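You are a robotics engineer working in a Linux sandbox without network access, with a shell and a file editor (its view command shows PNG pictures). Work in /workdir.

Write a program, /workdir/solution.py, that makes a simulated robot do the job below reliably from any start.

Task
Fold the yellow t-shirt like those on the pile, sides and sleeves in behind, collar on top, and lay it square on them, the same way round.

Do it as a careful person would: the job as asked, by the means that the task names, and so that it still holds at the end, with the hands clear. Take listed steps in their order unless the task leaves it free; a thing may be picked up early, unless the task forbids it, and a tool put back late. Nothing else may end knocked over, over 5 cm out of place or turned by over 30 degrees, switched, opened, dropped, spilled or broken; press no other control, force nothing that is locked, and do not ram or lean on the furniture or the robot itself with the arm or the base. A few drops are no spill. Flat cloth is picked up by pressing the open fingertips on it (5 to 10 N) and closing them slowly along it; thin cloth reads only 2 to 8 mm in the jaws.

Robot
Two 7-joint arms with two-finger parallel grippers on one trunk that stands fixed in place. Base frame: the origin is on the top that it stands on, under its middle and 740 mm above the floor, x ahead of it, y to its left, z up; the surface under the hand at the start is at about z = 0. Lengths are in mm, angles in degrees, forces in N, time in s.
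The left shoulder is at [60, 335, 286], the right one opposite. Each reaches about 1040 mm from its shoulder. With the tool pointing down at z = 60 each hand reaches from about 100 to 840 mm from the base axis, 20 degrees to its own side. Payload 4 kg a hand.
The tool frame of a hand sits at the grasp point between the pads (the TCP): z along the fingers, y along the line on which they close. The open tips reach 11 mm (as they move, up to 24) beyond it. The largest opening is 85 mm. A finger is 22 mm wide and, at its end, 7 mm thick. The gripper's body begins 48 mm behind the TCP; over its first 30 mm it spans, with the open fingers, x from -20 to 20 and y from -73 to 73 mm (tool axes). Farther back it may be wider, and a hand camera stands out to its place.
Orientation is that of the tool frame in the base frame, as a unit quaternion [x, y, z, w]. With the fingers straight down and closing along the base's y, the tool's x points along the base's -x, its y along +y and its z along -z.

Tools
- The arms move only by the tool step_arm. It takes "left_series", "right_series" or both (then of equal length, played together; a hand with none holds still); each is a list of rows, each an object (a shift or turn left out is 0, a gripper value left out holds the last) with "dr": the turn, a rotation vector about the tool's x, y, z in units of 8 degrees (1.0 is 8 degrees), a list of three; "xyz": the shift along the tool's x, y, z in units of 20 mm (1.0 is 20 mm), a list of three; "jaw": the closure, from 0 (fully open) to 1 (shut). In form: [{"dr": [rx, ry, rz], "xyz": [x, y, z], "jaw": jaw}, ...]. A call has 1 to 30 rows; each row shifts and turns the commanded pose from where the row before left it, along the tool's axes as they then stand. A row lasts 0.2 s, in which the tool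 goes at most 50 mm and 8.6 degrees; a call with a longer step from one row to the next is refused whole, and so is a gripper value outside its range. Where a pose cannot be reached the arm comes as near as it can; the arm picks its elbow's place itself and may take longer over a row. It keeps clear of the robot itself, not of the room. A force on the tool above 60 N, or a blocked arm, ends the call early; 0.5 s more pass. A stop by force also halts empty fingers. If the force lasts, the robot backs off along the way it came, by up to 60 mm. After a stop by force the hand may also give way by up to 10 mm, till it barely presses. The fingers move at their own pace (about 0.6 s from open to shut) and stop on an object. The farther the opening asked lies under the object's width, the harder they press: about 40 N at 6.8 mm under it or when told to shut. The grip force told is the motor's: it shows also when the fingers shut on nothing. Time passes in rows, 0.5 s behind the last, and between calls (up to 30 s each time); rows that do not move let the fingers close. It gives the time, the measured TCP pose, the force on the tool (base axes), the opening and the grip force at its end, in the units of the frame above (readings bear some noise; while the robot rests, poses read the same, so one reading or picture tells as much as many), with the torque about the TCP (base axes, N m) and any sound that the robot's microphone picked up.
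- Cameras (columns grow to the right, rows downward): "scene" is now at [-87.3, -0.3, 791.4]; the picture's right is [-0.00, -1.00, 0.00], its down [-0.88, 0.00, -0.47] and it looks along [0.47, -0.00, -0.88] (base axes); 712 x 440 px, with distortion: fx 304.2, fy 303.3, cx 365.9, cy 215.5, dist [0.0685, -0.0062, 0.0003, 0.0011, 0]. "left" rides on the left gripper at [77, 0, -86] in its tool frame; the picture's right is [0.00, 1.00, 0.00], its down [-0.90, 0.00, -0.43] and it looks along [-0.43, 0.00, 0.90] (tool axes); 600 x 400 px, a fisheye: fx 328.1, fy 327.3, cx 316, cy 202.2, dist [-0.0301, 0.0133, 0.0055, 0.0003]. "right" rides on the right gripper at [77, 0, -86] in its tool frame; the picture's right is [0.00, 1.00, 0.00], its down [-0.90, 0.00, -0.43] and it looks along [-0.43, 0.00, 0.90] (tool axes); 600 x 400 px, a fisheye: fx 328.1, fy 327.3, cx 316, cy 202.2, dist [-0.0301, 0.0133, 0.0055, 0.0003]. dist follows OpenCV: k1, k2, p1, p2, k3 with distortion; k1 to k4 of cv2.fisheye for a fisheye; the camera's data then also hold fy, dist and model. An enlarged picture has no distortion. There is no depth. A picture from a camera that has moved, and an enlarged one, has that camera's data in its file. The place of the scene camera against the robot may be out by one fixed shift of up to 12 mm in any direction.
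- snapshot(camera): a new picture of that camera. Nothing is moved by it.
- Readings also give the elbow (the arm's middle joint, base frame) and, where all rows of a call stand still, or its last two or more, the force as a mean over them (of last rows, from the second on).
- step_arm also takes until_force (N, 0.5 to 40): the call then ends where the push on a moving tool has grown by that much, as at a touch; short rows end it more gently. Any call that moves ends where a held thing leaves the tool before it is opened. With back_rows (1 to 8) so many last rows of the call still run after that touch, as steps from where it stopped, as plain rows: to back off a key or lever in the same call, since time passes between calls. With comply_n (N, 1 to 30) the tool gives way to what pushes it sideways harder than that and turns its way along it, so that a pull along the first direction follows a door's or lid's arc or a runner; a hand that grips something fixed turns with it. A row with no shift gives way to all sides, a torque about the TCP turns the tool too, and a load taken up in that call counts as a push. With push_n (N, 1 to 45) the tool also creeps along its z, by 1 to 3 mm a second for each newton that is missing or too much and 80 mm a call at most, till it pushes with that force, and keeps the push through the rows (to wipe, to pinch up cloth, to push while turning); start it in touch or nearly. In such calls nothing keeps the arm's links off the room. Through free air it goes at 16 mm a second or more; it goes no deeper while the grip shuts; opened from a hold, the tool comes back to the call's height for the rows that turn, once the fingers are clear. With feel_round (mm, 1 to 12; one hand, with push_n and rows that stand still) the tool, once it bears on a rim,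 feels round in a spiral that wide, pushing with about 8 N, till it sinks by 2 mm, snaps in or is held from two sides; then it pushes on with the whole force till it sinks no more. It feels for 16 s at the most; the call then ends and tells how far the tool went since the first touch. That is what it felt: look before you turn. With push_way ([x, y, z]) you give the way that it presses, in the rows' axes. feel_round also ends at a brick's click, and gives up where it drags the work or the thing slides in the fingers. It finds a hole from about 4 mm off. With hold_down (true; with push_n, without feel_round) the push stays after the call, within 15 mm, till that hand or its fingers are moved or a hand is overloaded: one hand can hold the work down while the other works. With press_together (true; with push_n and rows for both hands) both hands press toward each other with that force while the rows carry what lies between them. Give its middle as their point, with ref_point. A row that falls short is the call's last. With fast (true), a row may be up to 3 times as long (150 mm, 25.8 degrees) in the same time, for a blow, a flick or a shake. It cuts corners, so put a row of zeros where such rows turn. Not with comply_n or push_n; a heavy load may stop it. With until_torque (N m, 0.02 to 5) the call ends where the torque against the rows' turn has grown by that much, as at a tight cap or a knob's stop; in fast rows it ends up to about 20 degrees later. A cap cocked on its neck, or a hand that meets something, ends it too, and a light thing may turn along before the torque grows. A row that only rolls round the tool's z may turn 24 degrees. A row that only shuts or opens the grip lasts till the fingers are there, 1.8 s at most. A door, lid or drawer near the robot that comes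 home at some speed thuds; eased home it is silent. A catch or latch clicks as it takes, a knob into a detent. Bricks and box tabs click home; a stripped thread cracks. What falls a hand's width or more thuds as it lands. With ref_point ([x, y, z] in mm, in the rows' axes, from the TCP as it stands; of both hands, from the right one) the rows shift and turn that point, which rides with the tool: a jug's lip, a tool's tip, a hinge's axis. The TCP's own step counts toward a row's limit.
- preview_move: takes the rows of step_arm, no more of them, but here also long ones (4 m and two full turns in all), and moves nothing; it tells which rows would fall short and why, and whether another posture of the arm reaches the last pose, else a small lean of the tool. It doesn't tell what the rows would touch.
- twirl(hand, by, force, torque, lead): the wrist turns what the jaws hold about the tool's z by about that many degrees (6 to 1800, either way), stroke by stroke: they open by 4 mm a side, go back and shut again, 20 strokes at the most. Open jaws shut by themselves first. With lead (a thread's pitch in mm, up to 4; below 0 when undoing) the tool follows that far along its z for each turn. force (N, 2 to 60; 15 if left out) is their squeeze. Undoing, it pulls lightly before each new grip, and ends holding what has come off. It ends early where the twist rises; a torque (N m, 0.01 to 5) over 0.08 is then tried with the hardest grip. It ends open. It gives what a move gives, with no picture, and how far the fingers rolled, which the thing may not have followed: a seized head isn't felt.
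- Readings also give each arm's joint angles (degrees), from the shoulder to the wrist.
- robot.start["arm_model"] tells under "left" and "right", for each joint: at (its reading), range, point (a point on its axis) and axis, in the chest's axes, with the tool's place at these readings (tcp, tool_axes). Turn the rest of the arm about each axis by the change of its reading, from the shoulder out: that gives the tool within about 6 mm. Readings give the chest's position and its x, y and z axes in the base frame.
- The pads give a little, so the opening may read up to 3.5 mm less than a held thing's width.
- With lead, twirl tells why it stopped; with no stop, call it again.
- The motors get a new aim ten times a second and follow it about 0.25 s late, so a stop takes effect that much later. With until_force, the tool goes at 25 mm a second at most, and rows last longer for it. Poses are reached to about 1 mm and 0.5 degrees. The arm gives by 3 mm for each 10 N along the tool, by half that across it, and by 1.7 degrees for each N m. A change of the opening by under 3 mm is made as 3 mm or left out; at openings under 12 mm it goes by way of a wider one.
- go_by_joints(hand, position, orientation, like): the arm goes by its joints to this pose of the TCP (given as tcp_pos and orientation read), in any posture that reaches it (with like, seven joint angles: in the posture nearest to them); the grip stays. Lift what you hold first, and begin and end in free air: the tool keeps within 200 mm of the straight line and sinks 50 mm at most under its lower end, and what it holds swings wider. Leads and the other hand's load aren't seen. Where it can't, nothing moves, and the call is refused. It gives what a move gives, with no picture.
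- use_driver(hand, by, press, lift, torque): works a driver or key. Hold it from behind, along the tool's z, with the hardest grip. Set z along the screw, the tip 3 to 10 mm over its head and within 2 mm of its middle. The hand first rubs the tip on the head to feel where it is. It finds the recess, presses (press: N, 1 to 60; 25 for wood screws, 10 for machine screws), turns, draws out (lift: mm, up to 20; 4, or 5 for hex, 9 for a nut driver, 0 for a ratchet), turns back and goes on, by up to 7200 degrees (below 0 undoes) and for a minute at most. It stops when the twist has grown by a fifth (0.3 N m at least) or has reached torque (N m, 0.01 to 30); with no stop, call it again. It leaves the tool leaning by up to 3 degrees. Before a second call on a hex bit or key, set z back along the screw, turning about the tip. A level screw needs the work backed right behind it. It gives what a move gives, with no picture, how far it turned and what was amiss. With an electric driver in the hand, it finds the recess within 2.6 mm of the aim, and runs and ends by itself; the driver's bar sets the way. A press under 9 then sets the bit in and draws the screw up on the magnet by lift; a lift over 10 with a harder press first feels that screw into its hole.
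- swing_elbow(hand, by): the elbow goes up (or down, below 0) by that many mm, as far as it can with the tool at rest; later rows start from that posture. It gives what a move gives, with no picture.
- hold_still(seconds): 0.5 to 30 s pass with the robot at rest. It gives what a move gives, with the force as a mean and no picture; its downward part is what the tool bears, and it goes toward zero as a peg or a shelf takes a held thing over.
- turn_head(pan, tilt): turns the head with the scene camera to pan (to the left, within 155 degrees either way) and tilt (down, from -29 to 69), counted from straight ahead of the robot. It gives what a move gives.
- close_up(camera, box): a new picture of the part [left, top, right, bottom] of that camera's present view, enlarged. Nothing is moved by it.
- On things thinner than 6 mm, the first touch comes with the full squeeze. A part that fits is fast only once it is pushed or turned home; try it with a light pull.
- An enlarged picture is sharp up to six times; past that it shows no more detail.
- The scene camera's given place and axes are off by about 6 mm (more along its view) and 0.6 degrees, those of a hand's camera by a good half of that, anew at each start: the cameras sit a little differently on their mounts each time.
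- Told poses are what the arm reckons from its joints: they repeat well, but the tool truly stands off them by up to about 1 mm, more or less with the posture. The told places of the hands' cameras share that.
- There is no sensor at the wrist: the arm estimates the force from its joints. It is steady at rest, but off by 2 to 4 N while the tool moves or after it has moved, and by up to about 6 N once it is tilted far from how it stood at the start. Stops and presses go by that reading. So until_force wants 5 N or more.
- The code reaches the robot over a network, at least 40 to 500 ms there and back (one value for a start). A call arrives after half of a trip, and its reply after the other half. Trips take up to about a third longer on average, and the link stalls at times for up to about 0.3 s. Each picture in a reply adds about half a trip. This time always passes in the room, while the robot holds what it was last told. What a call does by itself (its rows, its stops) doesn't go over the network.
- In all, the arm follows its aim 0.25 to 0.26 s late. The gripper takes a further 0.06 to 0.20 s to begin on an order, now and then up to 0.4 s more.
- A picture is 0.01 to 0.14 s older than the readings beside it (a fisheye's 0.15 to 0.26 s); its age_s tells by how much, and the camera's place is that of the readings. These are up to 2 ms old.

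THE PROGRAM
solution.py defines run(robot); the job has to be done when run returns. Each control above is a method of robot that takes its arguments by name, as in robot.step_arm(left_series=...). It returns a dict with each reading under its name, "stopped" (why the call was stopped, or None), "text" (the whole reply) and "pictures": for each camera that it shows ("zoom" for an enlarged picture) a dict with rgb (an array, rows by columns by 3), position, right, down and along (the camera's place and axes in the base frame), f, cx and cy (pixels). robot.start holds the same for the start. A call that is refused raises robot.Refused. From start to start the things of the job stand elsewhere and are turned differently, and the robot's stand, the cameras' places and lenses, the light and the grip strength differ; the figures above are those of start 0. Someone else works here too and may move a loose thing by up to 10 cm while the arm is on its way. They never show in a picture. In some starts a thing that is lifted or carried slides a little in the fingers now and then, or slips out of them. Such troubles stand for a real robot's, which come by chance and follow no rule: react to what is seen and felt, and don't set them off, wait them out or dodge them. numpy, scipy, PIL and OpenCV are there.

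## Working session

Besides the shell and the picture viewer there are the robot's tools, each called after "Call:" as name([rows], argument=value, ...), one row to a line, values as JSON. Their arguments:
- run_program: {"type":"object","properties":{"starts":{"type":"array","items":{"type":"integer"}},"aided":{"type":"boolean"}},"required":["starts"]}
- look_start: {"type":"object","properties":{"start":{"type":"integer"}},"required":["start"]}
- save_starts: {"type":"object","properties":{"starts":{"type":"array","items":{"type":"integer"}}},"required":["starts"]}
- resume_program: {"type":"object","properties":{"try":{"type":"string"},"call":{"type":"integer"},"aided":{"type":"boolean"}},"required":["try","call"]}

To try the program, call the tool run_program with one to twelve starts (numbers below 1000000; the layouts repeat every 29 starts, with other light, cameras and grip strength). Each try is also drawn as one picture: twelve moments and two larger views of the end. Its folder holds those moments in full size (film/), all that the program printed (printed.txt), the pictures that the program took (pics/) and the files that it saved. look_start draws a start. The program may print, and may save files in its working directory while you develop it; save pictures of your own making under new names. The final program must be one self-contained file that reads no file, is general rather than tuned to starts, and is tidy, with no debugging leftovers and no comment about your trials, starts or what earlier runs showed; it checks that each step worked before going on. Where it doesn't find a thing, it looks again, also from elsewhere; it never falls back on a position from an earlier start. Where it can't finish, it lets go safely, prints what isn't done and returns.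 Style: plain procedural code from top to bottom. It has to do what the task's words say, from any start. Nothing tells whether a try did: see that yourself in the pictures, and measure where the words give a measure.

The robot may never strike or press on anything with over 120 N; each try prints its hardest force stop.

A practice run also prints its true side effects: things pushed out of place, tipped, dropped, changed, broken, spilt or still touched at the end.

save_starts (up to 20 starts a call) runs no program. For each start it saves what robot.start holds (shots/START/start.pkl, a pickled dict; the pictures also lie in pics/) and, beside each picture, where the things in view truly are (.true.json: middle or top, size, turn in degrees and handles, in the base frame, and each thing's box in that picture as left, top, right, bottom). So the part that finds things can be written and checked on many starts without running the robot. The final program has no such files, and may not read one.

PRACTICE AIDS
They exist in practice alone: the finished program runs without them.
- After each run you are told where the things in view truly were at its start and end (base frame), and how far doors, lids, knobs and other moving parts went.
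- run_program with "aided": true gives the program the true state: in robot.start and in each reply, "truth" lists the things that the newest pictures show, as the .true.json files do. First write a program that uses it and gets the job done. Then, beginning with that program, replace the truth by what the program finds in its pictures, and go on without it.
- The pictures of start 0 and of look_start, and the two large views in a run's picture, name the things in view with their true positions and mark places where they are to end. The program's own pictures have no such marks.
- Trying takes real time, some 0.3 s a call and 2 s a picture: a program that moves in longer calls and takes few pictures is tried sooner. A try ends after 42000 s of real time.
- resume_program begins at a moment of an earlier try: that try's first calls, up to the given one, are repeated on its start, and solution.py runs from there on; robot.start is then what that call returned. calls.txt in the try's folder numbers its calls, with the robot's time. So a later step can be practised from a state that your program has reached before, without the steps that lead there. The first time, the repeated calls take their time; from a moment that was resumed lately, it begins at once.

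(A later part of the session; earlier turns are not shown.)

View /workdir/v/a.jpg

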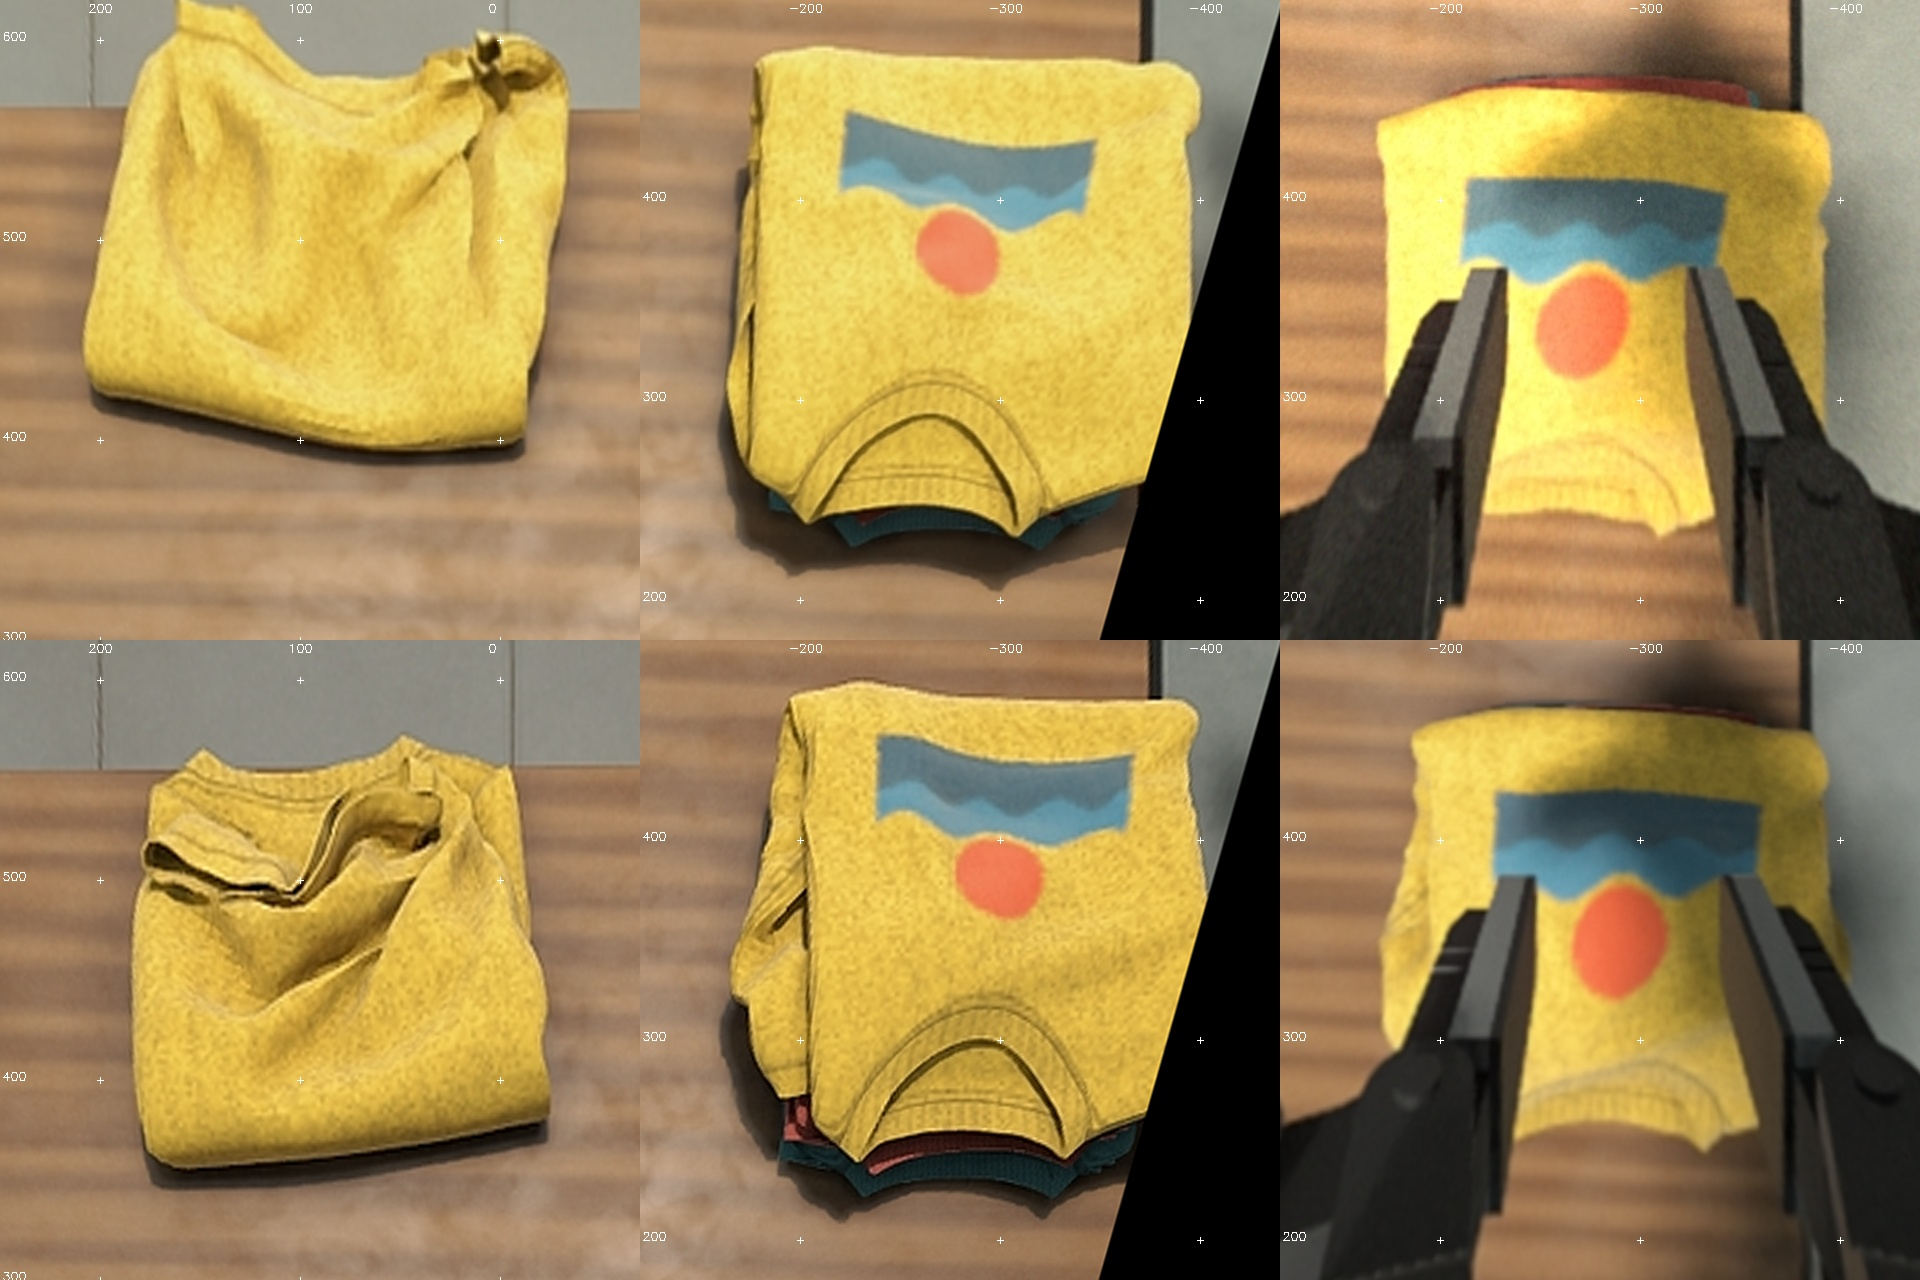

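```bash
cd /workdir; ls; cat motion.py
```

```text
base.py
base_009.py
base_old.py
exp.py
exp_009.py
exp_old.py
fake.py
fake2.py
mk.sh
mont.py
motion.py
pics
rowsof.py
runs
shots
sight.py
solution.py
start0
starts.py
steps.py
t1.py
t2.py
t3.py
t4.py
tools.py
v
vis.py
import time
import numpy as np
import cv2
from scipy.spatial.transform import Rotation as Rot

S = {}
DOWN = Rot.from_quat([0, 1, 0, 0])
SIDE = {'left': 1, 'right': -1}
HANDS = ('left', 'right')
UPPER, FORE, HAND, TIP = 421.0, 314.0, 310.0, 24.0
UP = np.array([0, 0, 1, 0, 0, 0.0])
# Balls (x, y, z, radius) in the tool's axes that enclose fingers, knuckles, palm, camera and wrist.
HAND_BALLS = np.array([[0, 18, 0, 22], [0, -18, 0, 22], [0, 46, -62, 24], [0, -46, -62, 24], [0, 0, -110, 45],
                       [68, 0, -90, 28], [0, 0, -170, 46], [0, 0, -240, 48], [0, 0, -HAND, 54.0]])
RADII = np.r_[HAND_BALLS[:, 3], [50] * 4]
POSTS = np.array([[0, 0, 55], [60, 335, 60], [60, -335, 60.0]])


class Trouble(Exception):
    """A step did not work."""


def log(*a):
    with open('log.txt', 'a') as f, np.printoptions(precision=1, suppress=True, linewidth=200):
        print(*a, file=f)


def show(tag):
    r = S['last']
    log(f"[{tag}] t={r['t']} real={time.time()-S['t0']:.0f} stop={(r['stopped'] or '')[:60]}")
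    for h in HANDS:
        log('    ', h, S[h].round().astype(int).tolist(), 'F', r[h + '_wrist_force'], 'gap', r[h + '_finger_gap'], 'elb', np.round(r[h + '_elbow']).astype(int).tolist(), 'J', np.round(r[h + '_joint angles']).astype(int).tolist())


def truth(r):
    for th in r.get('truth', []) or []:
        log('     T', th['name'][:12], {k: th[k] for k in th if k not in ('name', 'box', 'size', 'tilt')})


def unit(v):
    v = np.asarray(v, float)
    return v / np.maximum(np.linalg.norm(v, axis=-1, keepdims=True), 1e-9)


def norm(v):
    return np.linalg.norm(v, axis=-1)


def wrap(a):
    return (a + 180) % 360 - 180


def bearing(v):
    return np.degrees(np.arctan2(v[1], v[0]))


def heading(a):
    return np.stack([np.cos(np.radians(a)), np.sin(np.radians(a))], -1)


def left_of(v):
    return np.array([-v[1], v[0]])


def other(hand):
    return HANDS[1 - HANDS.index(hand)]


def call(name, **kw):
    S['last'] = getattr(S['robot'], name)(**kw)
    return S['last']


def pose(hand):
    r = S['last']
    return np.array(r[hand + '_tcp_pos'], float), Rot.from_quat(r[hand + '_orientation'])


# An aim is [x, y, z, yaw, lean_x, lean_y]: yaw is the bearing of the camera's side, the lean swings the tips that way.
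def rotation(a):
    a = np.radians(a)
    zero = 0 * a[..., 0]
    lean = Rot.from_rotvec(np.stack([a[..., 5], -a[..., 4], zero], -1))
    return lean * Rot.from_rotvec(np.stack([zero, zero, a[..., 3] + np.pi], -1)) * DOWN


def tool_axis(aims):
    t = np.radians(norm(aims[..., 4:]))[..., None]
    return np.concatenate([unit(aims[..., 4:]) * np.sin(t), -np.cos(t)], -1)


def tips(a):
    return a[:3] + TIP * tool_axis(a)


def sync(hand):
    """Takes the hand's measured pose as its aim."""
    p, r = pose(hand)
    z = r.apply([0, 0, 1.0])
    lean = unit(z[:2]) * np.degrees(np.arccos(np.clip(-z[2], -1, 1)))
    yaw = bearing((Rot.from_rotvec(np.radians([lean[1], -lean[0], 0])).inv() * r).apply([1.0, 0, 0]))
    mid = S[hand][3] if hand in S else 0
    S[hand] = np.array([*p, wrap(yaw - mid) + mid, *lean])


def arm(hand, aims):
    """Tool axis, wrist and elbow (held high), the last two counted from the shoulder."""
    axis = tool_axis(aims)
    wrist = aims[:, :3] - HAND * axis - [60, 335 * SIDE[hand], 286]
    d, e = norm(wrist)[:, None], unit(wrist)
    a = np.clip((UPPER ** 2 - FORE ** 2 + d ** 2) / (2 * d), -UPPER, UPPER)
    return axis, wrist, e * a + unit([0, 0, 1.0] - e * e[:, 2:]) * np.sqrt(UPPER ** 2 - a ** 2)


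def strain(hand, aims):
    """By how much each aim lies outside what the arm reaches with ease."""
    axis, wrist, elbow = arm(hand, aims)
    bend = np.degrees(np.arccos(np.clip(np.sum((wrist - elbow) * axis, axis=1) / FORE, -1, 1)))
    d = norm(wrist)
    ahead = np.clip(-SIDE[hand] * wrist[:, 1] - 215, 65, 110)
    over = [260 - d, d - 690, 4 * (bend - 105), ahead - wrist[:, 0], (wrist[:, 1] - 5) * (hand == 'left')]
    return np.maximum(0, over).sum(0)


def balls(hand, aims):
    c = aims[:, None, :3] + HAND_BALLS[:, :3] @ rotation(aims).as_matrix().transpose(0, 2, 1)
    _, wrist, elbow = arm(hand, aims)
    return np.concatenate([c, c[:, -1:] + (elbow - wrist)[:, None] * np.linspace(.25, 1, 4)[:, None]], 1)


def room(a, b):
    """Free space between two arms' balls."""
    return (norm(a[..., :, None, :] - b[..., None, :, :]) - RADII[:, None] - RADII).min((-1, -2))


def post_room(c):
    """Free space between a hand and the robot's mast and arm bases."""
    return (norm(c[:, :9, None, :2] - POSTS[:, :2]) - RADII[:9, None] - POSTS[:, 2]).min((1, 2))


def path_room(aims):
    return room(*(balls(h, np.array(aims.get(h, [S[h]]))) for h in HANDS)).min()


def aim(hand, p, yaw=None, lean=(0, 0), at_tips=False):
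    """The aim at this point that leans as nearly as asked as the arm's reach allows."""
    g = np.arange(-70, 71, 2.0)
    extra = np.stack(np.meshgrid(g, g), -1).reshape(-1, 2)
    aims = np.tile(np.array([*p, S[hand][3] if yaw is None else yaw, *lean], float), (len(extra), 1))
    aims[:, 4:] += extra
    if at_tips:
        aims[:, :3] -= TIP * tool_axis(aims)
    return aims[np.argmin(norm(extra) + 2 * strain(hand, aims))]


def course(hands, place, stages):
    """Goals for place(hand, stage) = (fingertips, yaw, lean); the hands lean apart where they would come too close."""
    goals = {h: [] for h in hands}
    for stage in stages:
        wish = {h: place(h, stage) for h in hands}
        middle = np.mean([w[0][:2] for w in wish.values()], 0)
        for apart in range(0, 31, 3):
            aims = {h: aim(h, p, yaw, lean + apart * unit(middle - p[:2]), True) for h, (p, yaw, lean) in wish.items()}
            if len(aims) == 1 or path_room({h: [a] for h, a in aims.items()}) > 20:
                break
        for h in hands:
            goals[h].append(aims[h])
    return goals


def line(goals, start=None, step=48.0, turn=8.2):
    """Rows of aims that lead each hand through its goals."""
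    cur = {h: (start or S)[h] for h in goals}
    out = {h: [] for h in goals}
    for k in range(len(next(iter(goals.values())))):
        d = {h: goals[h][k] - cur[h] for h in goals}
        n = max(1, int(np.ceil(max(max(norm(v[:3]) / step, norm(v[3:]) / turn) for v in d.values()))))
        for h in goals:
            out[h] += [cur[h] + d[h] * i / n for i in range(1, n + 1)]
            cur[h] = goals[h][k]
    return out


def play(aims, gaps=None, strict=True):
    """Runs rows of aims; gaps gives the jaws' opening from a row on."""
    if path_room(aims) < 10: log('  TIGHT', round(path_room(aims)))
    for h in aims:
        if strain(h, np.array(aims[h])).max() > 15: log('  STRAIN', h, strain(h, np.array(aims[h])).max().round())
        if post_room(balls(h, np.array(aims[h]))).min() < 0: log('  POST', h, post_room(balls(h, np.array(aims[h]))).min().round())
    for i in range(0, len(next(iter(aims.values()))), 30):
        series = {}
        for h in aims:
            rows = series[h + '_series'] = []
            for k, a in enumerate(aims[h][i:i + 30], i):
                back = rotation(S[h]).inv()
                rows.append({'xyz': (back.apply(a[:3] - S[h][:3]) / 20).tolist(),
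                             'dr': (np.degrees((back * rotation(a)).as_rotvec()) / 8).tolist()})
                if gaps and k in gaps:
                    rows[-1]['jaw'] = float(np.clip(1 - gaps[k] / 85, 0, 1))
                S[h] = a.copy()
        stopped = call('step_arm', **series)['stopped']
        short = max(norm(pose(h)[0] - S[h][:3]) for h in aims)
        askew = max(np.degrees((pose(h)[1].inv() * rotation(S[h])).magnitude()) for h in aims)
        if stopped or short > 8 or askew > 4:
            log('  OFF', round(short), round(askew), stopped, S['last']['text'][:400].replace('\n', ' | '))
            for h in aims:
                sync(h)
            if strict and (stopped or short > 25):
                raise Trouble(stopped or 'a hand fell short of its aim')
            if stopped:
                return


def move(goals, gap=None, step=48.0, strict=True):
    play(line(goals, step=step), None if gap is None else {0: gap}, strict)


def travel(goals, gap=None):
    """Both hands go together where they stay clear of each other, else one after the other."""
    paths = line({h: [a] for h, a in goals.items()})
    if len(goals) == 2 and path_room(paths) < 10:
        first = max(HANDS, key=lambda h: min(path_room({h: paths[h]}), path_room({**paths, h: [goals[h]]})))
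        move({first: [goals[first]]}, gap)
    move({h: [a] for h, a in goals.items()}, gap)


def raise_elbows(hands):
    for h in hands:
        low = arm(h, S[h][None])[2][0, 2] + 286 - S['last'][h + '_elbow'][2]
        if low > 18:
            log('  elbow', h, S['last'][h + '_elbow'], round(low))
            try:
                call('swing_elbow', hand=h, by=float(low))
            except S['robot'].Refused as e:
                log('  refused', e)
            log('  elbow now', S['last'][h + '_elbow'], S['last']['t'], pose(h)[0] - S[h][:3])


def rest(hand, yaw=0):
    return aim(hand, [470, 290, 260] if hand == 'left' else [470, -400, 260], yaw)


def home():
    for h in HANDS:
        a = rest(h)
        call('go_by_joints', hand=h, position=a[:3].tolist(), orientation=rotation(a).as_quat().tolist(), like=[5, 10, 0, 105, 0, 60, 0])
        S[h] = a


def tip_reach(gap):
    """How far the fingertips reach beyond the TCP at this opening."""
    return TIP - 57.15 * (1 - np.sqrt(1 - (gap / 114.3 - 0.0924) ** 2))


def plan_pinch(grips, slack=40):
    """grips: hand -> (spot, bearing across the jaws' line, turn that follows). Gives the aims and how awkward they are."""
    options = {}
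    for h, (spot, across, then) in grips.items():
        k, off, lean = (g.ravel() for g in np.meshgrid(np.arange(-3, 4), np.linspace(-slack, slack, 9), np.arange(-45, 46, 5.0)))
        yaw, mid = across + 180 * k + off, -40 * SIDE[h]
        aims = np.column_stack([np.tile([*spot, 25], (len(k), 1)), yaw, heading(across + off) * lean[:, None]])
        cost = abs(off) + 0.5 * abs(lean) + 0.025 * lean ** 2 + 0.12 * abs(yaw - S[h][3])
        cost += 2 * strain(h, aims) + 2 * strain(h, aims + 80 * UP)
        cost += 3 * np.maximum(0, np.maximum(abs(yaw - mid), abs(yaw + then - mid)) - 135)
        cost += 0.25 * np.maximum(0, SIDE[h] * (yaw + then)) + 4 * np.maximum(0, 10 - post_room(balls(h, aims)))
        best = np.argsort(cost)[:250]
        options[h] = aims[best], cost[best]
    (la, lc), (ra, rc) = (options.get(h, (S[h][None], np.zeros(1))) for h in HANDS)
    cost = lc[:, None] + rc + 6 * np.maximum(0, 25 - room(balls('left', la)[:, None], balls('right', ra)[None]))
    i, j = np.unravel_index(np.argmin(cost), cost.shape)
    return {h: a for h, a in zip(HANDS, (la[i], ra[j])) if h in grips}, cost[i, j]
```

```bash
cd /workdir; cat sight.py
```

```text
# One half of the flat shirt's outline: (across from the middle, along from the hem).
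HALF = np.array([[157, 0], [160, 246], [200, 235], [254, 320], [144, 389], [69, 423], [54, 437], [25, 427.0]])
X1, Y1 = 700, 650


def project(p, P):
    """Pixels at which the picture p shows the points P."""
    d = np.asarray(P, float) - p['position']
    z = np.maximum(d @ p['along'], 1e-3)
    x, y, k = d @ p['right'] / z, d @ p['down'] / z, p.get('dist')
    if p.get('model') == 'fisheye':
        r = np.maximum(np.hypot(x, y), 1e-9)
        t = np.arctan(r)
        s = t * (1 + k[0] * t ** 2 + k[1] * t ** 4 + k[2] * t ** 6 + k[3] * t ** 8) / r
        x, y = x * s, y * s
    elif k is not None:
        r2 = np.minimum(x * x + y * y, 4)
        s = 1 + k[0] * r2 + k[1] * r2 ** 2 + k[4] * r2 ** 3
        x, y = x * s + 2 * k[2] * x * y + k[3] * (r2 + 2 * x * x), y * s + k[2] * (r2 + 2 * y * y) + 2 * k[3] * x * y
    return np.stack([p['cx'] + p['f'] * x, p['cy'] + p.get('fy', p['f']) * y], -1)


def colours(p, X, Y, Z):
    uv = project(p, np.stack(np.broadcast_arrays(X, Y, Z), -1)).astype(np.float32)
    return cv2.remap(p['rgb'], uv[..., 0], uv[..., 1], cv2.INTER_LINEAR)


def top_view(p, z=4.0):
    """The level z as seen from straight above, a pixel to the millimetre."""
    return colours(p, X1 - np.arange(750.)[:, None], Y1 - np.arange(1300.), z)


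def sample(image, P):
    P = np.asarray(P, np.float32)
    return cv2.remap(image, Y1 - P[..., 1], X1 - P[..., 0], cv2.INTER_LINEAR)


def is_yellow(rgb):
    hue, sat, val = cv2.cvtColor(cv2.GaussianBlur(rgb, (0, 0), 1.0), cv2.COLOR_RGB2HSV).astype(int).transpose(2, 0, 1)
    return (hue >= 20) & (hue <= 36) & (sat > np.where((val > 225) & (hue > 22), 80, 140)) & (val > 40)


def chroma(rgb):
    c = np.log(cv2.GaussianBlur(rgb, (0, 0), 1.5) + np.float32(8))
    return c[..., ::2] - c[..., 1:2]


def largest(mask, k=5):
    mask = cv2.morphologyEx(mask.astype(np.uint8), cv2.MORPH_OPEN, np.ones((k, k), np.uint8))
    n, labels, stats, _ = cv2.connectedComponentsWithStats(mask)
    return (labels == 1 + np.argmax(stats[1:, 4])).astype(np.uint8) if n > 1 else mask


def filled(mask):
    contours = cv2.findContours(mask, cv2.RETR_EXTERNAL, cv2.CHAIN_APPROX_NONE)[0]
    return cv2.drawContours(np.zeros_like(mask), contours, -1, 1, -1)


def points(mask):
    r, c = np.nonzero(mask)
    return np.stack([X1 - r, Y1 - c], 1).astype(float)


def outline(mask):
    """The border's points, with the shape on their left."""
    c = max(cv2.findContours(mask, cv2.RETR_EXTERNAL, cv2.CHAIN_APPROX_NONE)[0], key=len)[:, 0]
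    return np.stack([X1 - c[:, 1], Y1 - c[:, 0]], 1).astype(float)


def table_edge(p):
    """x of the table's far edge."""
    view = top_view(p, 0)[:X1 - 330, Y1 - 250:Y1 + 180]
    rows = np.nanmedian(np.where(is_yellow(view)[..., None], np.nan, chroma(view)), axis=1)
    return X1 - 4 - np.nanargmax(norm(rows[8:] - rows[:-8]))


def frame(pts, axis, span):
    """Measures a shape that lies roughly along axis, by the first span mm of its sides."""
    for _ in range(3):
        u, v = pts @ left_of(axis), pts @ axis
        rows = np.percentile(v, 1) + np.arange(25, min(span, np.ptp(v) - 20), 8)
        sides = np.array([np.percentile(u[abs(v - r) < 3], [0.5, 99.5]) for r in rows])
        mid, half = sides.mean(1), len(rows) // 2
        slope = np.median((mid[-half:] - mid[:half]) / (rows[-half:] - rows[:half]))
        centre, width = np.median(mid), np.median(np.diff(sides))
        near = np.median([v[abs(u - centre - c * width) < 3].min() for c in np.linspace(-.35, .35, 9)])
        origin = near * axis + centre * left_of(axis)
        axis = unit(axis + slope * left_of(axis))
    return {'origin': origin, 'axis': axis, 'width': width, 'length': np.percentile(v, 99.9) - near}


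def local(f, pts):
    """(to the left, along) in a measured shape's own axes."""
    return (pts - f['origin']) @ np.array([left_of(f['axis']), f['axis']]).T


def world(f, uv):
    return f['origin'] + np.asarray(uv, float) @ np.array([left_of(f['axis']), f['axis']])


def find_pile(p, z=36.0):
    """The pile's top shirt: the largest even patch of colour that is neither table, grey nor yellow. Measured from its folded end."""
    view = top_view(p, z)
    c, free = chroma(view), ~is_yellow(view) & (view.max(2) > 45)
    free[:int(X1 - S['edge'] - 10)] = free[X1 - 120:] = False
    free &= norm(c) > 0.3
    if free.sum() < 20000:
        return None
    rims = c[free & (norm(c - np.median(c[free], 0)) < 0.12)]
    wood = S.setdefault('wood', np.median(rims, 0))
    patch = largest(free & (norm(c - wood) > 0.3), 25)
    if patch.sum() < 15000:
        return None
    top = np.median(c[patch > 0], 0)
    pts = points(filled(largest(free & (norm(c - top) < 0.5 * norm(top - wood)), 7)))
    pile = frame(pts, np.array([-1.0, 0]), 180)
    return pile if len(pts) > 0.85 * pile['width'] * pile['length'] and 150 < pile['width'] < pile['length'] else None


def straight_edges(mask):
    """The long straight runs of the outline."""
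    o = outline(mask)
    n, runs = len(o), []
    free = np.ones(n, bool)
    while len(runs) < 5:
        found = []
        for i in range(0, n, 8):
            for j in ((i + 70) % n, (i + 130) % n):
                if free[i] and free[j]:
                    on = np.roll((abs((o - o[i]) @ left_of(unit(o[j] - o[i]))) < 6) & free, -i)
                    found.append((i + np.arange(-np.argmin(on[::-1]), max(1, np.argmin(on)))) % n)
        run = max(found, key=lambda r: norm(o[r[0]] - o[r[-1]]), default=[0])
        if norm(o[run[0]] - o[run[-1]]) < 150:
            break
        free[run] = False
        runs.append(o[run])
    return runs


def stitching(view, run):
    """How much darker, in per cent, a seam is that runs just inside this edge."""
    smooth = cv2.blur(run, (1, 21))
    across = sample(view[..., :2].sum(2, dtype=np.float32), smooth[:, None] + np.arange(7, 32)[:, None] * left_of(unit(run[-1] - run[0])))
    parts = np.array([part.mean(0) / part.mean() for part in np.array_split(across, len(run) // 35)])
    return 100 * np.median((np.minimum(parts[:, :-10], parts[:, 10:]) - parts[:, 5:-5]).max(1))


def farthest(pts, way):
    s = pts @ unit(way)
    return pts[s > s.max() - 2].mean(0)


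def corner(pts, point, inset=16):
    """Where to pinch a corner, and the way into the cloth from there."""
    inward = unit(pts[norm(pts - point) < 45].mean(0) - point)
    return point + inward * inset, inward


def find_hem(shirt, expected=None):
    """The hem's two ends, with the cloth on the left of the way from the first to the second."""
    runs = straight_edges(shirt['mask'])
    scores = [stitching(shirt['view'], r) + 5 * (expected is not None and norm(r.mean(0) - expected) < 80) for r in runs]
    log('  edges', [(r[0].tolist(), r[-1].tolist(), round(float(s), 1)) for r, s in zip(runs, scores)])
    if max(scores, default=0) < 5:
        return None
    run, pts = runs[np.argmax(scores)], shirt['points']
    way = unit(run[-1] - run[0])
    return [farthest(pts[norm(pts - end) < 75], sign * way - left_of(way)) for end, sign in ((run[0], -1), (run[-1], 1))]


def register(p, spot, z, spread=40.0, reach=30):
    """By how much a hand's camera sees the cloth round this spot shifted against the scene camera, and how well the two agree."""
    def patch(picture, half):
        g = half - np.arange(2. * half)
        return colours(picture, spot[0] + g[:, None], spot[1] + g, z)
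    half = int(2.25 * spread)
    near, g = patch(p, half), np.arange(-half, half)
    weight = np.exp(-(g[:, None] ** 2 + g ** 2) / (2 * spread ** 2))
    weight *= cv2.erode((cv2.GaussianBlur(near, (0, 0), 1.5).max(2) > 60).astype(np.uint8), np.ones((7, 7), np.uint8))
    seen = (2.0 * is_yellow(near) - 1) * weight / max(weight.sum(), 1)
    wide = 2.0 * is_yellow(patch(S['picture'], half + reach)) - 1
    score = cv2.matchTemplate(wide.astype(np.float32), seen.astype(np.float32), cv2.TM_CCORR)
    g = np.arange(-reach, reach + 1)
    i, j = np.unravel_index(np.argmax(score - 2e-5 * (g[:, None] ** 2 + g ** 2)), score.shape)
    return np.array([g[i], g[j]], float), score[i, j]


def see_shirt(p, z=4.0):
    view = top_view(p, z)
    cloth = largest(is_yellow(view))
    mask = filled(cloth)
    c = chroma(view)
    return {'view': view, 'mask': mask, 'points': points(mask), 'face up': np.sum((mask > cloth) & (c[..., 1] > c[..., 0] + 0.1)) > 250}
```

```bash
cd /workdir; cat steps.py; cat starts.py | head -30
```

```text
def picture(camera):
    r = S['robot'].snapshot(camera=camera)
    return r['pictures'][camera]


def peek(*cams):
    for c in cams: picture(c)


def shift():
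    """What the hands' cameras have found the scene camera to be off by."""
    return np.median(S['shifts'], 0) if S['shifts'] else np.zeros(2)


def look(z=4.0):
    uv = project(S['scene'], [[x, y, 0] for x in (60, 620) for y in (-330, 390)])
    size = np.array(S['scene']['rgb'].shape[1::-1]) - 1
    box = np.r_[np.maximum(uv.min(0), 0), np.minimum(uv.max(0), size)].astype(int).tolist()
    r = S['robot'].close_up(camera='scene', box=box)
    truth(r)
    p = r['pictures']['zoom']
    S['picture'] = {**p, 'position': p['position'] + np.r_[shift(), 0], 'shift': shift()}
    S['edge'] = S['edge seen'] + shift()[0]
    return see_shirt(S['picture'], z)


def pinch(plan, gap=50, inward=None, level=4.0, slope=0, spread=40.0):
    """Presses the open fingertips on the cloth and closes them along it. With inward, the finger on that side stays put.
    Gives how far each hand found the cloth from where the scene camera showed it."""
    low, found = {}, {}
    for h, a in plan.items():
        a = a.copy()
        a[:2] += 6 * np.clip(a[4:] / 5, -1, 1) * abs(unit(a[4:]))
        if inward and inward[h] is not None:
            a[4:] += slope * inward[h]
        a[:2] -= 20 * tool_axis(a)[:2]
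        a[2] = 0.8 - rotation(a).apply([[x, y, tip_reach(gap)] for x in (-11, 11) for y in (-gap / 2, gap / 2)])[:, 2].min()
        low[h] = a
    travel({h: a + 80 * UP for h, a in low.items()}, gap)
    raise_elbows(plan)
    for h in plan:
        found[h], agreement = register(picture(h), plan[h][:2], level, spread)
        log('  register', h, found[h], round(float(agreement), 2))
        if agreement < 0.6 or abs(found[h]).max() > 28:
            log('  MOVED?'); found[h] *= 0
        if agreement > 0.96:
            S['shifts'].append(S['picture']['shift'] + found[h])
        low[h][:2] += found[h]
    move({h: [a + 20 * UP, a + 7 * UP, a] for h, a in low.items()})
    show('pressed')
    aims, gaps = {}, np.linspace(gap, 0, 5)[1:]
    for h, a in low.items():
        ease = np.clip((S['last'][h + '_wrist_force'][2] - 8) * 0.3, -1.5, 10)
        rise = [max(tip_reach(g), tip_reach(gaps[0]) + 1.05 * i) - tip_reach(gap) + ease for i, g in enumerate(gaps)]
        rise += [rise[-1] + z for z in (1.05, 2.1, 9)]
        way = np.zeros(6)
        if inward and inward[h] is not None:
            way[:2] = inward[h] * (gap / 2 - 2)
        aims[h] = [a + z * UP + way * min(1, (i + 1) / 4) for i, z in enumerate(rise)]
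    play(aims, dict(enumerate(gaps)))
    show('pinched')
    if not all(holds(h) for h in plan):
        log('MISSED')
    return found


def holds(hand):
    return 1.0 < S['last'][hand + '_finger_gap'] < 25


def release(hands, way, gap=50, reach=10):
    """Opens the jaws, draws them off the cloth along way and takes the hands out of the camera's view."""
    def place(h, stage):
        out, up, upright = stage
        return tips(S[h]) + np.r_[np.multiply(way, reach * out), up], S[h][3], S[h][4:] * (1 - upright)

    goals = course(hands, place, [(0, 1.1, 0), (0, 2.2, 0), (.4, 3.3, 0), (.8, 6, 0), (1, 25, 0), (1, 115, .4)])
    move({h: goals[h] + [rest(h, np.clip(S[h][3], -60, 60))] for h in hands}, gap)
    raise_elbows(hands)
    show('clear')


def sag():
    """How far the edge of the hanging shirt sags between the hands."""
    L, R = S['left'], S['right']
    view = colours(picture('scene'), L[0], np.arange(L[1] + 120, R[1] - 120, -2.), np.arange(L[2] + 40, 0, -2.)[:, None])
    return 2.0 * np.argmax(largest(is_yellow(view))[:, 85:-85], axis=0).max() - 40


def plan_hold(a, b):
    """Plans a pinch of corner a by the left hand and of corner b by the right."""
    turn = wrap(90 - bearing(a[0] - b[0]))
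    then = {h: turn + wrap(-90 * SIDE[h] - bearing(c[1]) - turn) for h, c in zip(HANDS, (a, b))}
    plan, cost = plan_pinch({h: (c[0], bearing(c[1]), then[h]) for h, c in zip(HANDS, (a, b))})
    cost += 0.3 * abs(turn) + 4 * max(0, abs(turn) - 125) + 30 * max(0, a[0][0] - S['edge'] + 18, b[0][0] - S['edge'] + 18)
    return plan, {h: plan[h][3] + then[h] for h in HANDS}, cost


def spread_out(yaws, span, y, x, gauge, bow=0):
    """Lifts the shirt, lets it hang beyond the table's far edge and draws it back over that edge till the hands are at x."""
    L, R = S['left'][:2], S['right'][:2]
    start, edge = 90 + wrap(bearing(L - R) - 90), S['edge']

    def rising(h, z, k):
        middle = (L + R) / 2 * (1 - k) + np.array([470, y]) * k
        p = middle + SIDE[h] * heading(start + (90 - start) * k) * (norm(L - R) * (1 - k) + span * k) / 2
        return aim(h, [*p, z], S[h][3] * (1 - k) + yaws[h] * k, S[h][4:] * (1 - k))

    def level(h, x, z, splay=0, slack=0):
        return aim(h, [x, y + SIDE[h] * (span - slack) / 2, z], yaws[h] + splay * SIDE[h])

    move({h: [rising(h, z, k) for z, k in ((130, 0), (290, .33), (410, .67), (480, 1))] for h in HANDS})
    show('lifted')
    for _ in range(4):
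        droop = sag()
        log('sag', droop, 'span', round(span))
        if droop < 22 or not gauge or span > 440:
            break
        span += min(60, 1.2 * (droop - 12))
        move({h: [level(h, 470, 480)] for h in HANDS})
    if bow:
        move({h: [level(h, 470, 480, -bow, 18)] for h in HANDS}); peek('scene')
    move({h: [level(h, edge + 70, 460, -bow, 18 * (bow > 0)), level(h, edge + 50, 150, -bow, 18 * (bow > 0)), level(h, edge - 80, 75, 10),
              level(h, x + 50, 48, 35), level(h, x, 38, 35)] for h in HANDS})
    show('laid')
    release(HANDS, [-1, 0])


def coverage(shirt, f, polygon):
    """The part of this polygon of the shirt's pattern that is cloth, as far as it lies on the table."""
    area = np.zeros_like(shirt['mask'])
    cv2.fillPoly(area, [([Y1, X1] - world(f, polygon)[:, ::-1]).astype(np.int32)], 1)
    area[:int(X1 - S['edge'] + 5)] = 0
    return (area & shirt['mask']).sum() / max(area.sum(), 1)


def lies_flat(shirt, hem):
    """The shirt's own axes if it lies spread out, face down, with its hem toward the robot."""
    if hem is None or shirt['face up'] or abs(wrap(bearing(hem[1] - hem[0]) + 90)) > 25:
        return None
    f = frame(shirt['points'], left_of(unit(hem[1] - hem[0])), 200)
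    body = HALF[[0, 1, 4, 5]]
    cover = coverage(shirt, f, np.vstack([body, body[::-1] * [-1, 1]]))
    log('  flat?', f, round(cover, 3), 'sleeves', [round(coverage(shirt, f, HALF[1:5] * [s, 1]), 2) for s in (1, -1)])
    return f if cover > 0.9 and 285 < f['width'] < 340 else None


def unfold():
    """Takes the shirt by two corners and spreads it, by better corners each time, till it lies flat."""
    expected = None
    for attempt in range(5):
        shirt = look()
        pts, hem = shirt['points'], find_hem(shirt, expected)
        f = lies_flat(shirt, hem)
        if f:
            return shirt, f
        if attempt == 4: break
        hull = cv2.convexHull(pts.astype(np.float32))[:, 0].astype(float)
        a, b = hull[list(np.unravel_index(np.argmax(norm(hull[:, None] - hull)), (len(hull),) * 2))]
        pairs = [('ends', a, b, 400), ('ends', b, a, 400)]
        if hem:
            way = unit(hem[1] - hem[0])
            on_table = pts[pts[:, 0] < S['edge'] - 10]
            known = [('side', farthest(on_table, left_of(way) - way), hem[0], 110), ('side', hem[1], farthest(on_table, left_of(way) + way), 110)]
            if 265 < norm(hem[1] - hem[0]) < 345:
                known.append(('hem', hem[0], hem[1], 0))
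            pairs += [(kind, b, a, cost) if shirt['face up'] else (kind, a, b, cost) for kind, a, b, cost in known]
        options = []
        for kind, a, b, cost in pairs:
            a, b = corner(pts, a), corner(pts, b)
            plan, yaws, effort = plan_hold(a, b)
            log('  option', kind, a[0], b[0], round(cost + effort))
            options.append((cost + effort, kind, plan, yaws, norm(a[0] - b[0])))
        _, kind, plan, yaws, span = min(options, key=lambda o: o[0])
        log('chosen', kind, plan, yaws)
        pinch(plan)
        y = max(10, S['pile']['origin'][1] + 360)
        x = max(135, S['edge'] - (385 if kind == 'hem' else 345))
        spread_out(yaws, span + (5 if kind == 'hem' else 25), y, x, kind != 'hem', V['bow'] * (kind == 'hem'))
        expected = {'hem': np.array([x, y]), 'side': np.array([x + 130, y + 190]), 'ends': None}[kind]
    raise Trouble('the shirt does not lie flat')


def turn_over(lines, inward, lean, level, swing=None):
    """Carries the held edge across a fold line (for each hand, a point on it), lays it down and lets go."""
    def place(h, k):
        start = tips(S[h])[:2]
        d = (lines[h] - start) @ inward
        return (np.r_[start + inward * (2 * d - 10) * k, level + 0.8 * d * (1 - abs(2 * k - 1) ** 1.6)],
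                S[h][3] + k * (swing or {}).get(h, 0), S[h][4:] * (1 - k) - inward * lean * k)

    move(course(lines, place, np.linspace(.1, 1, 10)))
    show('over'); peek('scene', *lines)
    release(lines, inward, 30, 40)


def fold_side(shirt, f, side, half):
    """Folds one side and its sleeve onto the back, along the line half from the middle."""
    uv = local(f, shirt['points'][shirt['points'][:, 0] < S['edge'] - 25]) * [side, 1]
    inward = -side * left_of(f['axis'])
    top, bottom = uv[(uv[:, 1] > 275) & (uv[:, 1] < 380)], uv[uv[:, 1] < 40]
    sleeve = top[np.argmax(top[:, 0] - 0.15 * abs(top[:, 1] - 345))] - [15, 0]
    hem = np.array([np.percentile(bottom[:, 0], 99.5) - 15, np.percentile(bottom[bottom[:, 0] > 120, 1], 2) + 14])
    far, near = HANDS[::side]
    grips = {far: (world(f, sleeve * [side, 1]), bearing(f['axis']), 0), near: (world(f, hem * [side, 1]), bearing(f['axis']), 0)}
    ways, swing = {h: inward for h in HANDS}, None
    if V['cone']:
        grips[near], ways[near], swing = (world(f, (hem + [4, -2]) * [side, 1]), bearing(f['axis'] + inward), 90 * side), None, {near: 90 * side}
    plan, cost = plan_pinch(grips, 20)
    log('side', side, sleeve, hem, plan, cost)
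    found = pinch(plan, 40, ways)
    turn_over({h: world(f, [side * half, 0]) + found[h] for h in HANDS}, inward, V['lean'], 14, swing)


def fold_up(strip, length):
    """Lays the hem onto the shoulders."""
    grips = {h: (world(strip, [SIDE[h] * (strip['width'] / 2 - 20), 15]), bearing(strip['axis']) + 90, 0) for h in HANDS}
    plan, cost = plan_pinch(grips, 20)
    log('up', plan, cost)
    found = pinch(plan, 40, {h: strip['axis'] for h in HANDS}, 9, 4)
    turn_over({h: world(strip, [0, HALF[:, 1].max() - length]) + found[h] for h in HANDS}, strip['axis'], V['lean'], 20)


def stack(bundle, pile):
    """Takes the folded shirt by its bend and lays it on the pile, which turns it collar up."""
    places = {'right': 0} if V['one'] else {h: SIDE[h] * (bundle['width'] / 2 - 28) for h in HANDS}
    plan, cost = plan_pinch({h: (world(bundle, [u, 16]), bearing(bundle['axis']) + 90, 0) for h, u in places.items()}, 10)
    log('stack', plan, cost)
    pinch(plan, 44, {h: bundle['axis'] for h in places}, 14, 10, 60.0 if V['one'] else 40.0)
    hang, turn = pile['length'] - 30, wrap(bearing(-pile['axis']) - bearing(bundle['axis']))

    def lifted(h, stage):
        return np.r_[tips(S[h])[:2] + stage[0] * bundle['axis'], stage[1]], S[h][3], S[h][4:] * 0.5

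    def above(h, stage):
        v, z, lean = stage
        return np.r_[world(pile, [-places[h], v]), 42 + z], plan[h][3] + turn, pile['axis'] * lean

    move(course(places, lifted, [(0.3 * hang, 0.6 * hang), (0.4 * hang, hang + 90)]))
    show('up'); peek('scene')
    move(course(places, above, [(hang + 50, hang + 50, 22)]), step=35)
    show('across'); peek('scene')
    move(course(places, above, [(hang + 50, hang + 25, 22), (hang + 35, hang, 22), (55, 45, 34), (30, 22, 40)]), step=30)
    show('stacked'); peek('scene', *places)
    release(places, -pile['axis'], 34, 45)


def run(robot):
    S.update(robot=robot, last=robot.start, shifts=[], t0=time.time())
    i = [0, 1, 2, 3, 4, 5, 7, 9, 12, 15, 18, 22].index(which(robot))
    V.update(bow=25 * (i % 2), cone=(i // 2) % 2, lean=0 if i % 3 == 2 else 35, one=i % 4 in (1, 2))
    log(V)
    for h in HANDS:
        sync(h)
    call('turn_head', pan=0, tilt=52)
    home()
    S['scene'] = picture('scene')
    S['edge'] = S['edge seen'] = table_edge(S['scene'])
    S['pile'] = pile = find_pile(S['scene'])
    log('edge', S['edge'], 'pile', pile, 'by hand', find_pile(picture('right')))
    try:
        shirt, f = unfold()
        for side in (1, -1):
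            fold_side(shirt, f, side, pile['width'] / 2 + 1)
            shirt = look(8)
        strip = frame(shirt['points'], f['axis'], 360)
        log('strip', strip)
        fold_up(strip, pile['length'] + 8)
        shirt = look(14)
        bundle = frame(shirt['points'], strip['axis'], 160)
        log('bundle', bundle)
        p = picture('scene')
        pile = find_pile({**p, 'position': p['position'] + np.r_[shift(), 0]})
        log('pile', pile, 'by hand', find_pile(picture('right')), S['shifts'])
        stack(bundle, pile)
        shirt = look(55)
        move({'right': [aim('right', [*world(pile, [0, -20]), 250], 0)]})
        truth(robot.snapshot(camera='right'))
    except Trouble as e:
        log('TROUBLE', e); show('end'); peek('scene')

V = {}
def which(robot):
    p = np.array(robot.start['left_tcp_pos'] + robot.start['right_tcp_pos'])
    return int(np.argmin(norm(np.array(STARTS) - p)))
STARTS = [[437, 142, 314, 429, -166, 355], [505, 281, 269, 453, -80, 312], [539, 67, 295, 403, -220, 363], [419, 466, 343, 458, -34, 258], [456, 57, 365, 499, -320, 287], [436, 145, 356, 423, -180, 319], [426, 173, 352, 439, -136, 294], [541, 430, 255, 376, 18, 336], [424, 178, 321, 432, -156, 293], [367, 277, 355, 450, -96, 295], [433, 152, 308, 433, -155, 338], [463, 445, 333, 376, -10, 306], [463, 285, 314, 455, -64, 273], [432, 156, 356, 487, -241, 310], [426, 172, 344, 480, -254, 262], [435, 148, 301, 481, -252, 298], [431, 161, 339, 440, -135, 321], [430, 163, 321, 440, -134, 350], [450, 94, 310, 437, -324, 255], [483, 355, 356, 446, -111, 263], [431, 159, 265, 495, -225, 294], [467, 419, 325, 375, 28, 358], [481, 470, 291, 456, -58, 265], [495, 299, 339, 373, -50, 294], [496, 221, 300, 412, -204, 357], [467, 278, 265, 373, -45, 322], [456, 53, 366, 458, -293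, 353], [487, 402, 292, 535, -95, 258], [385, 251, 312, 374, -37, 316]]
```

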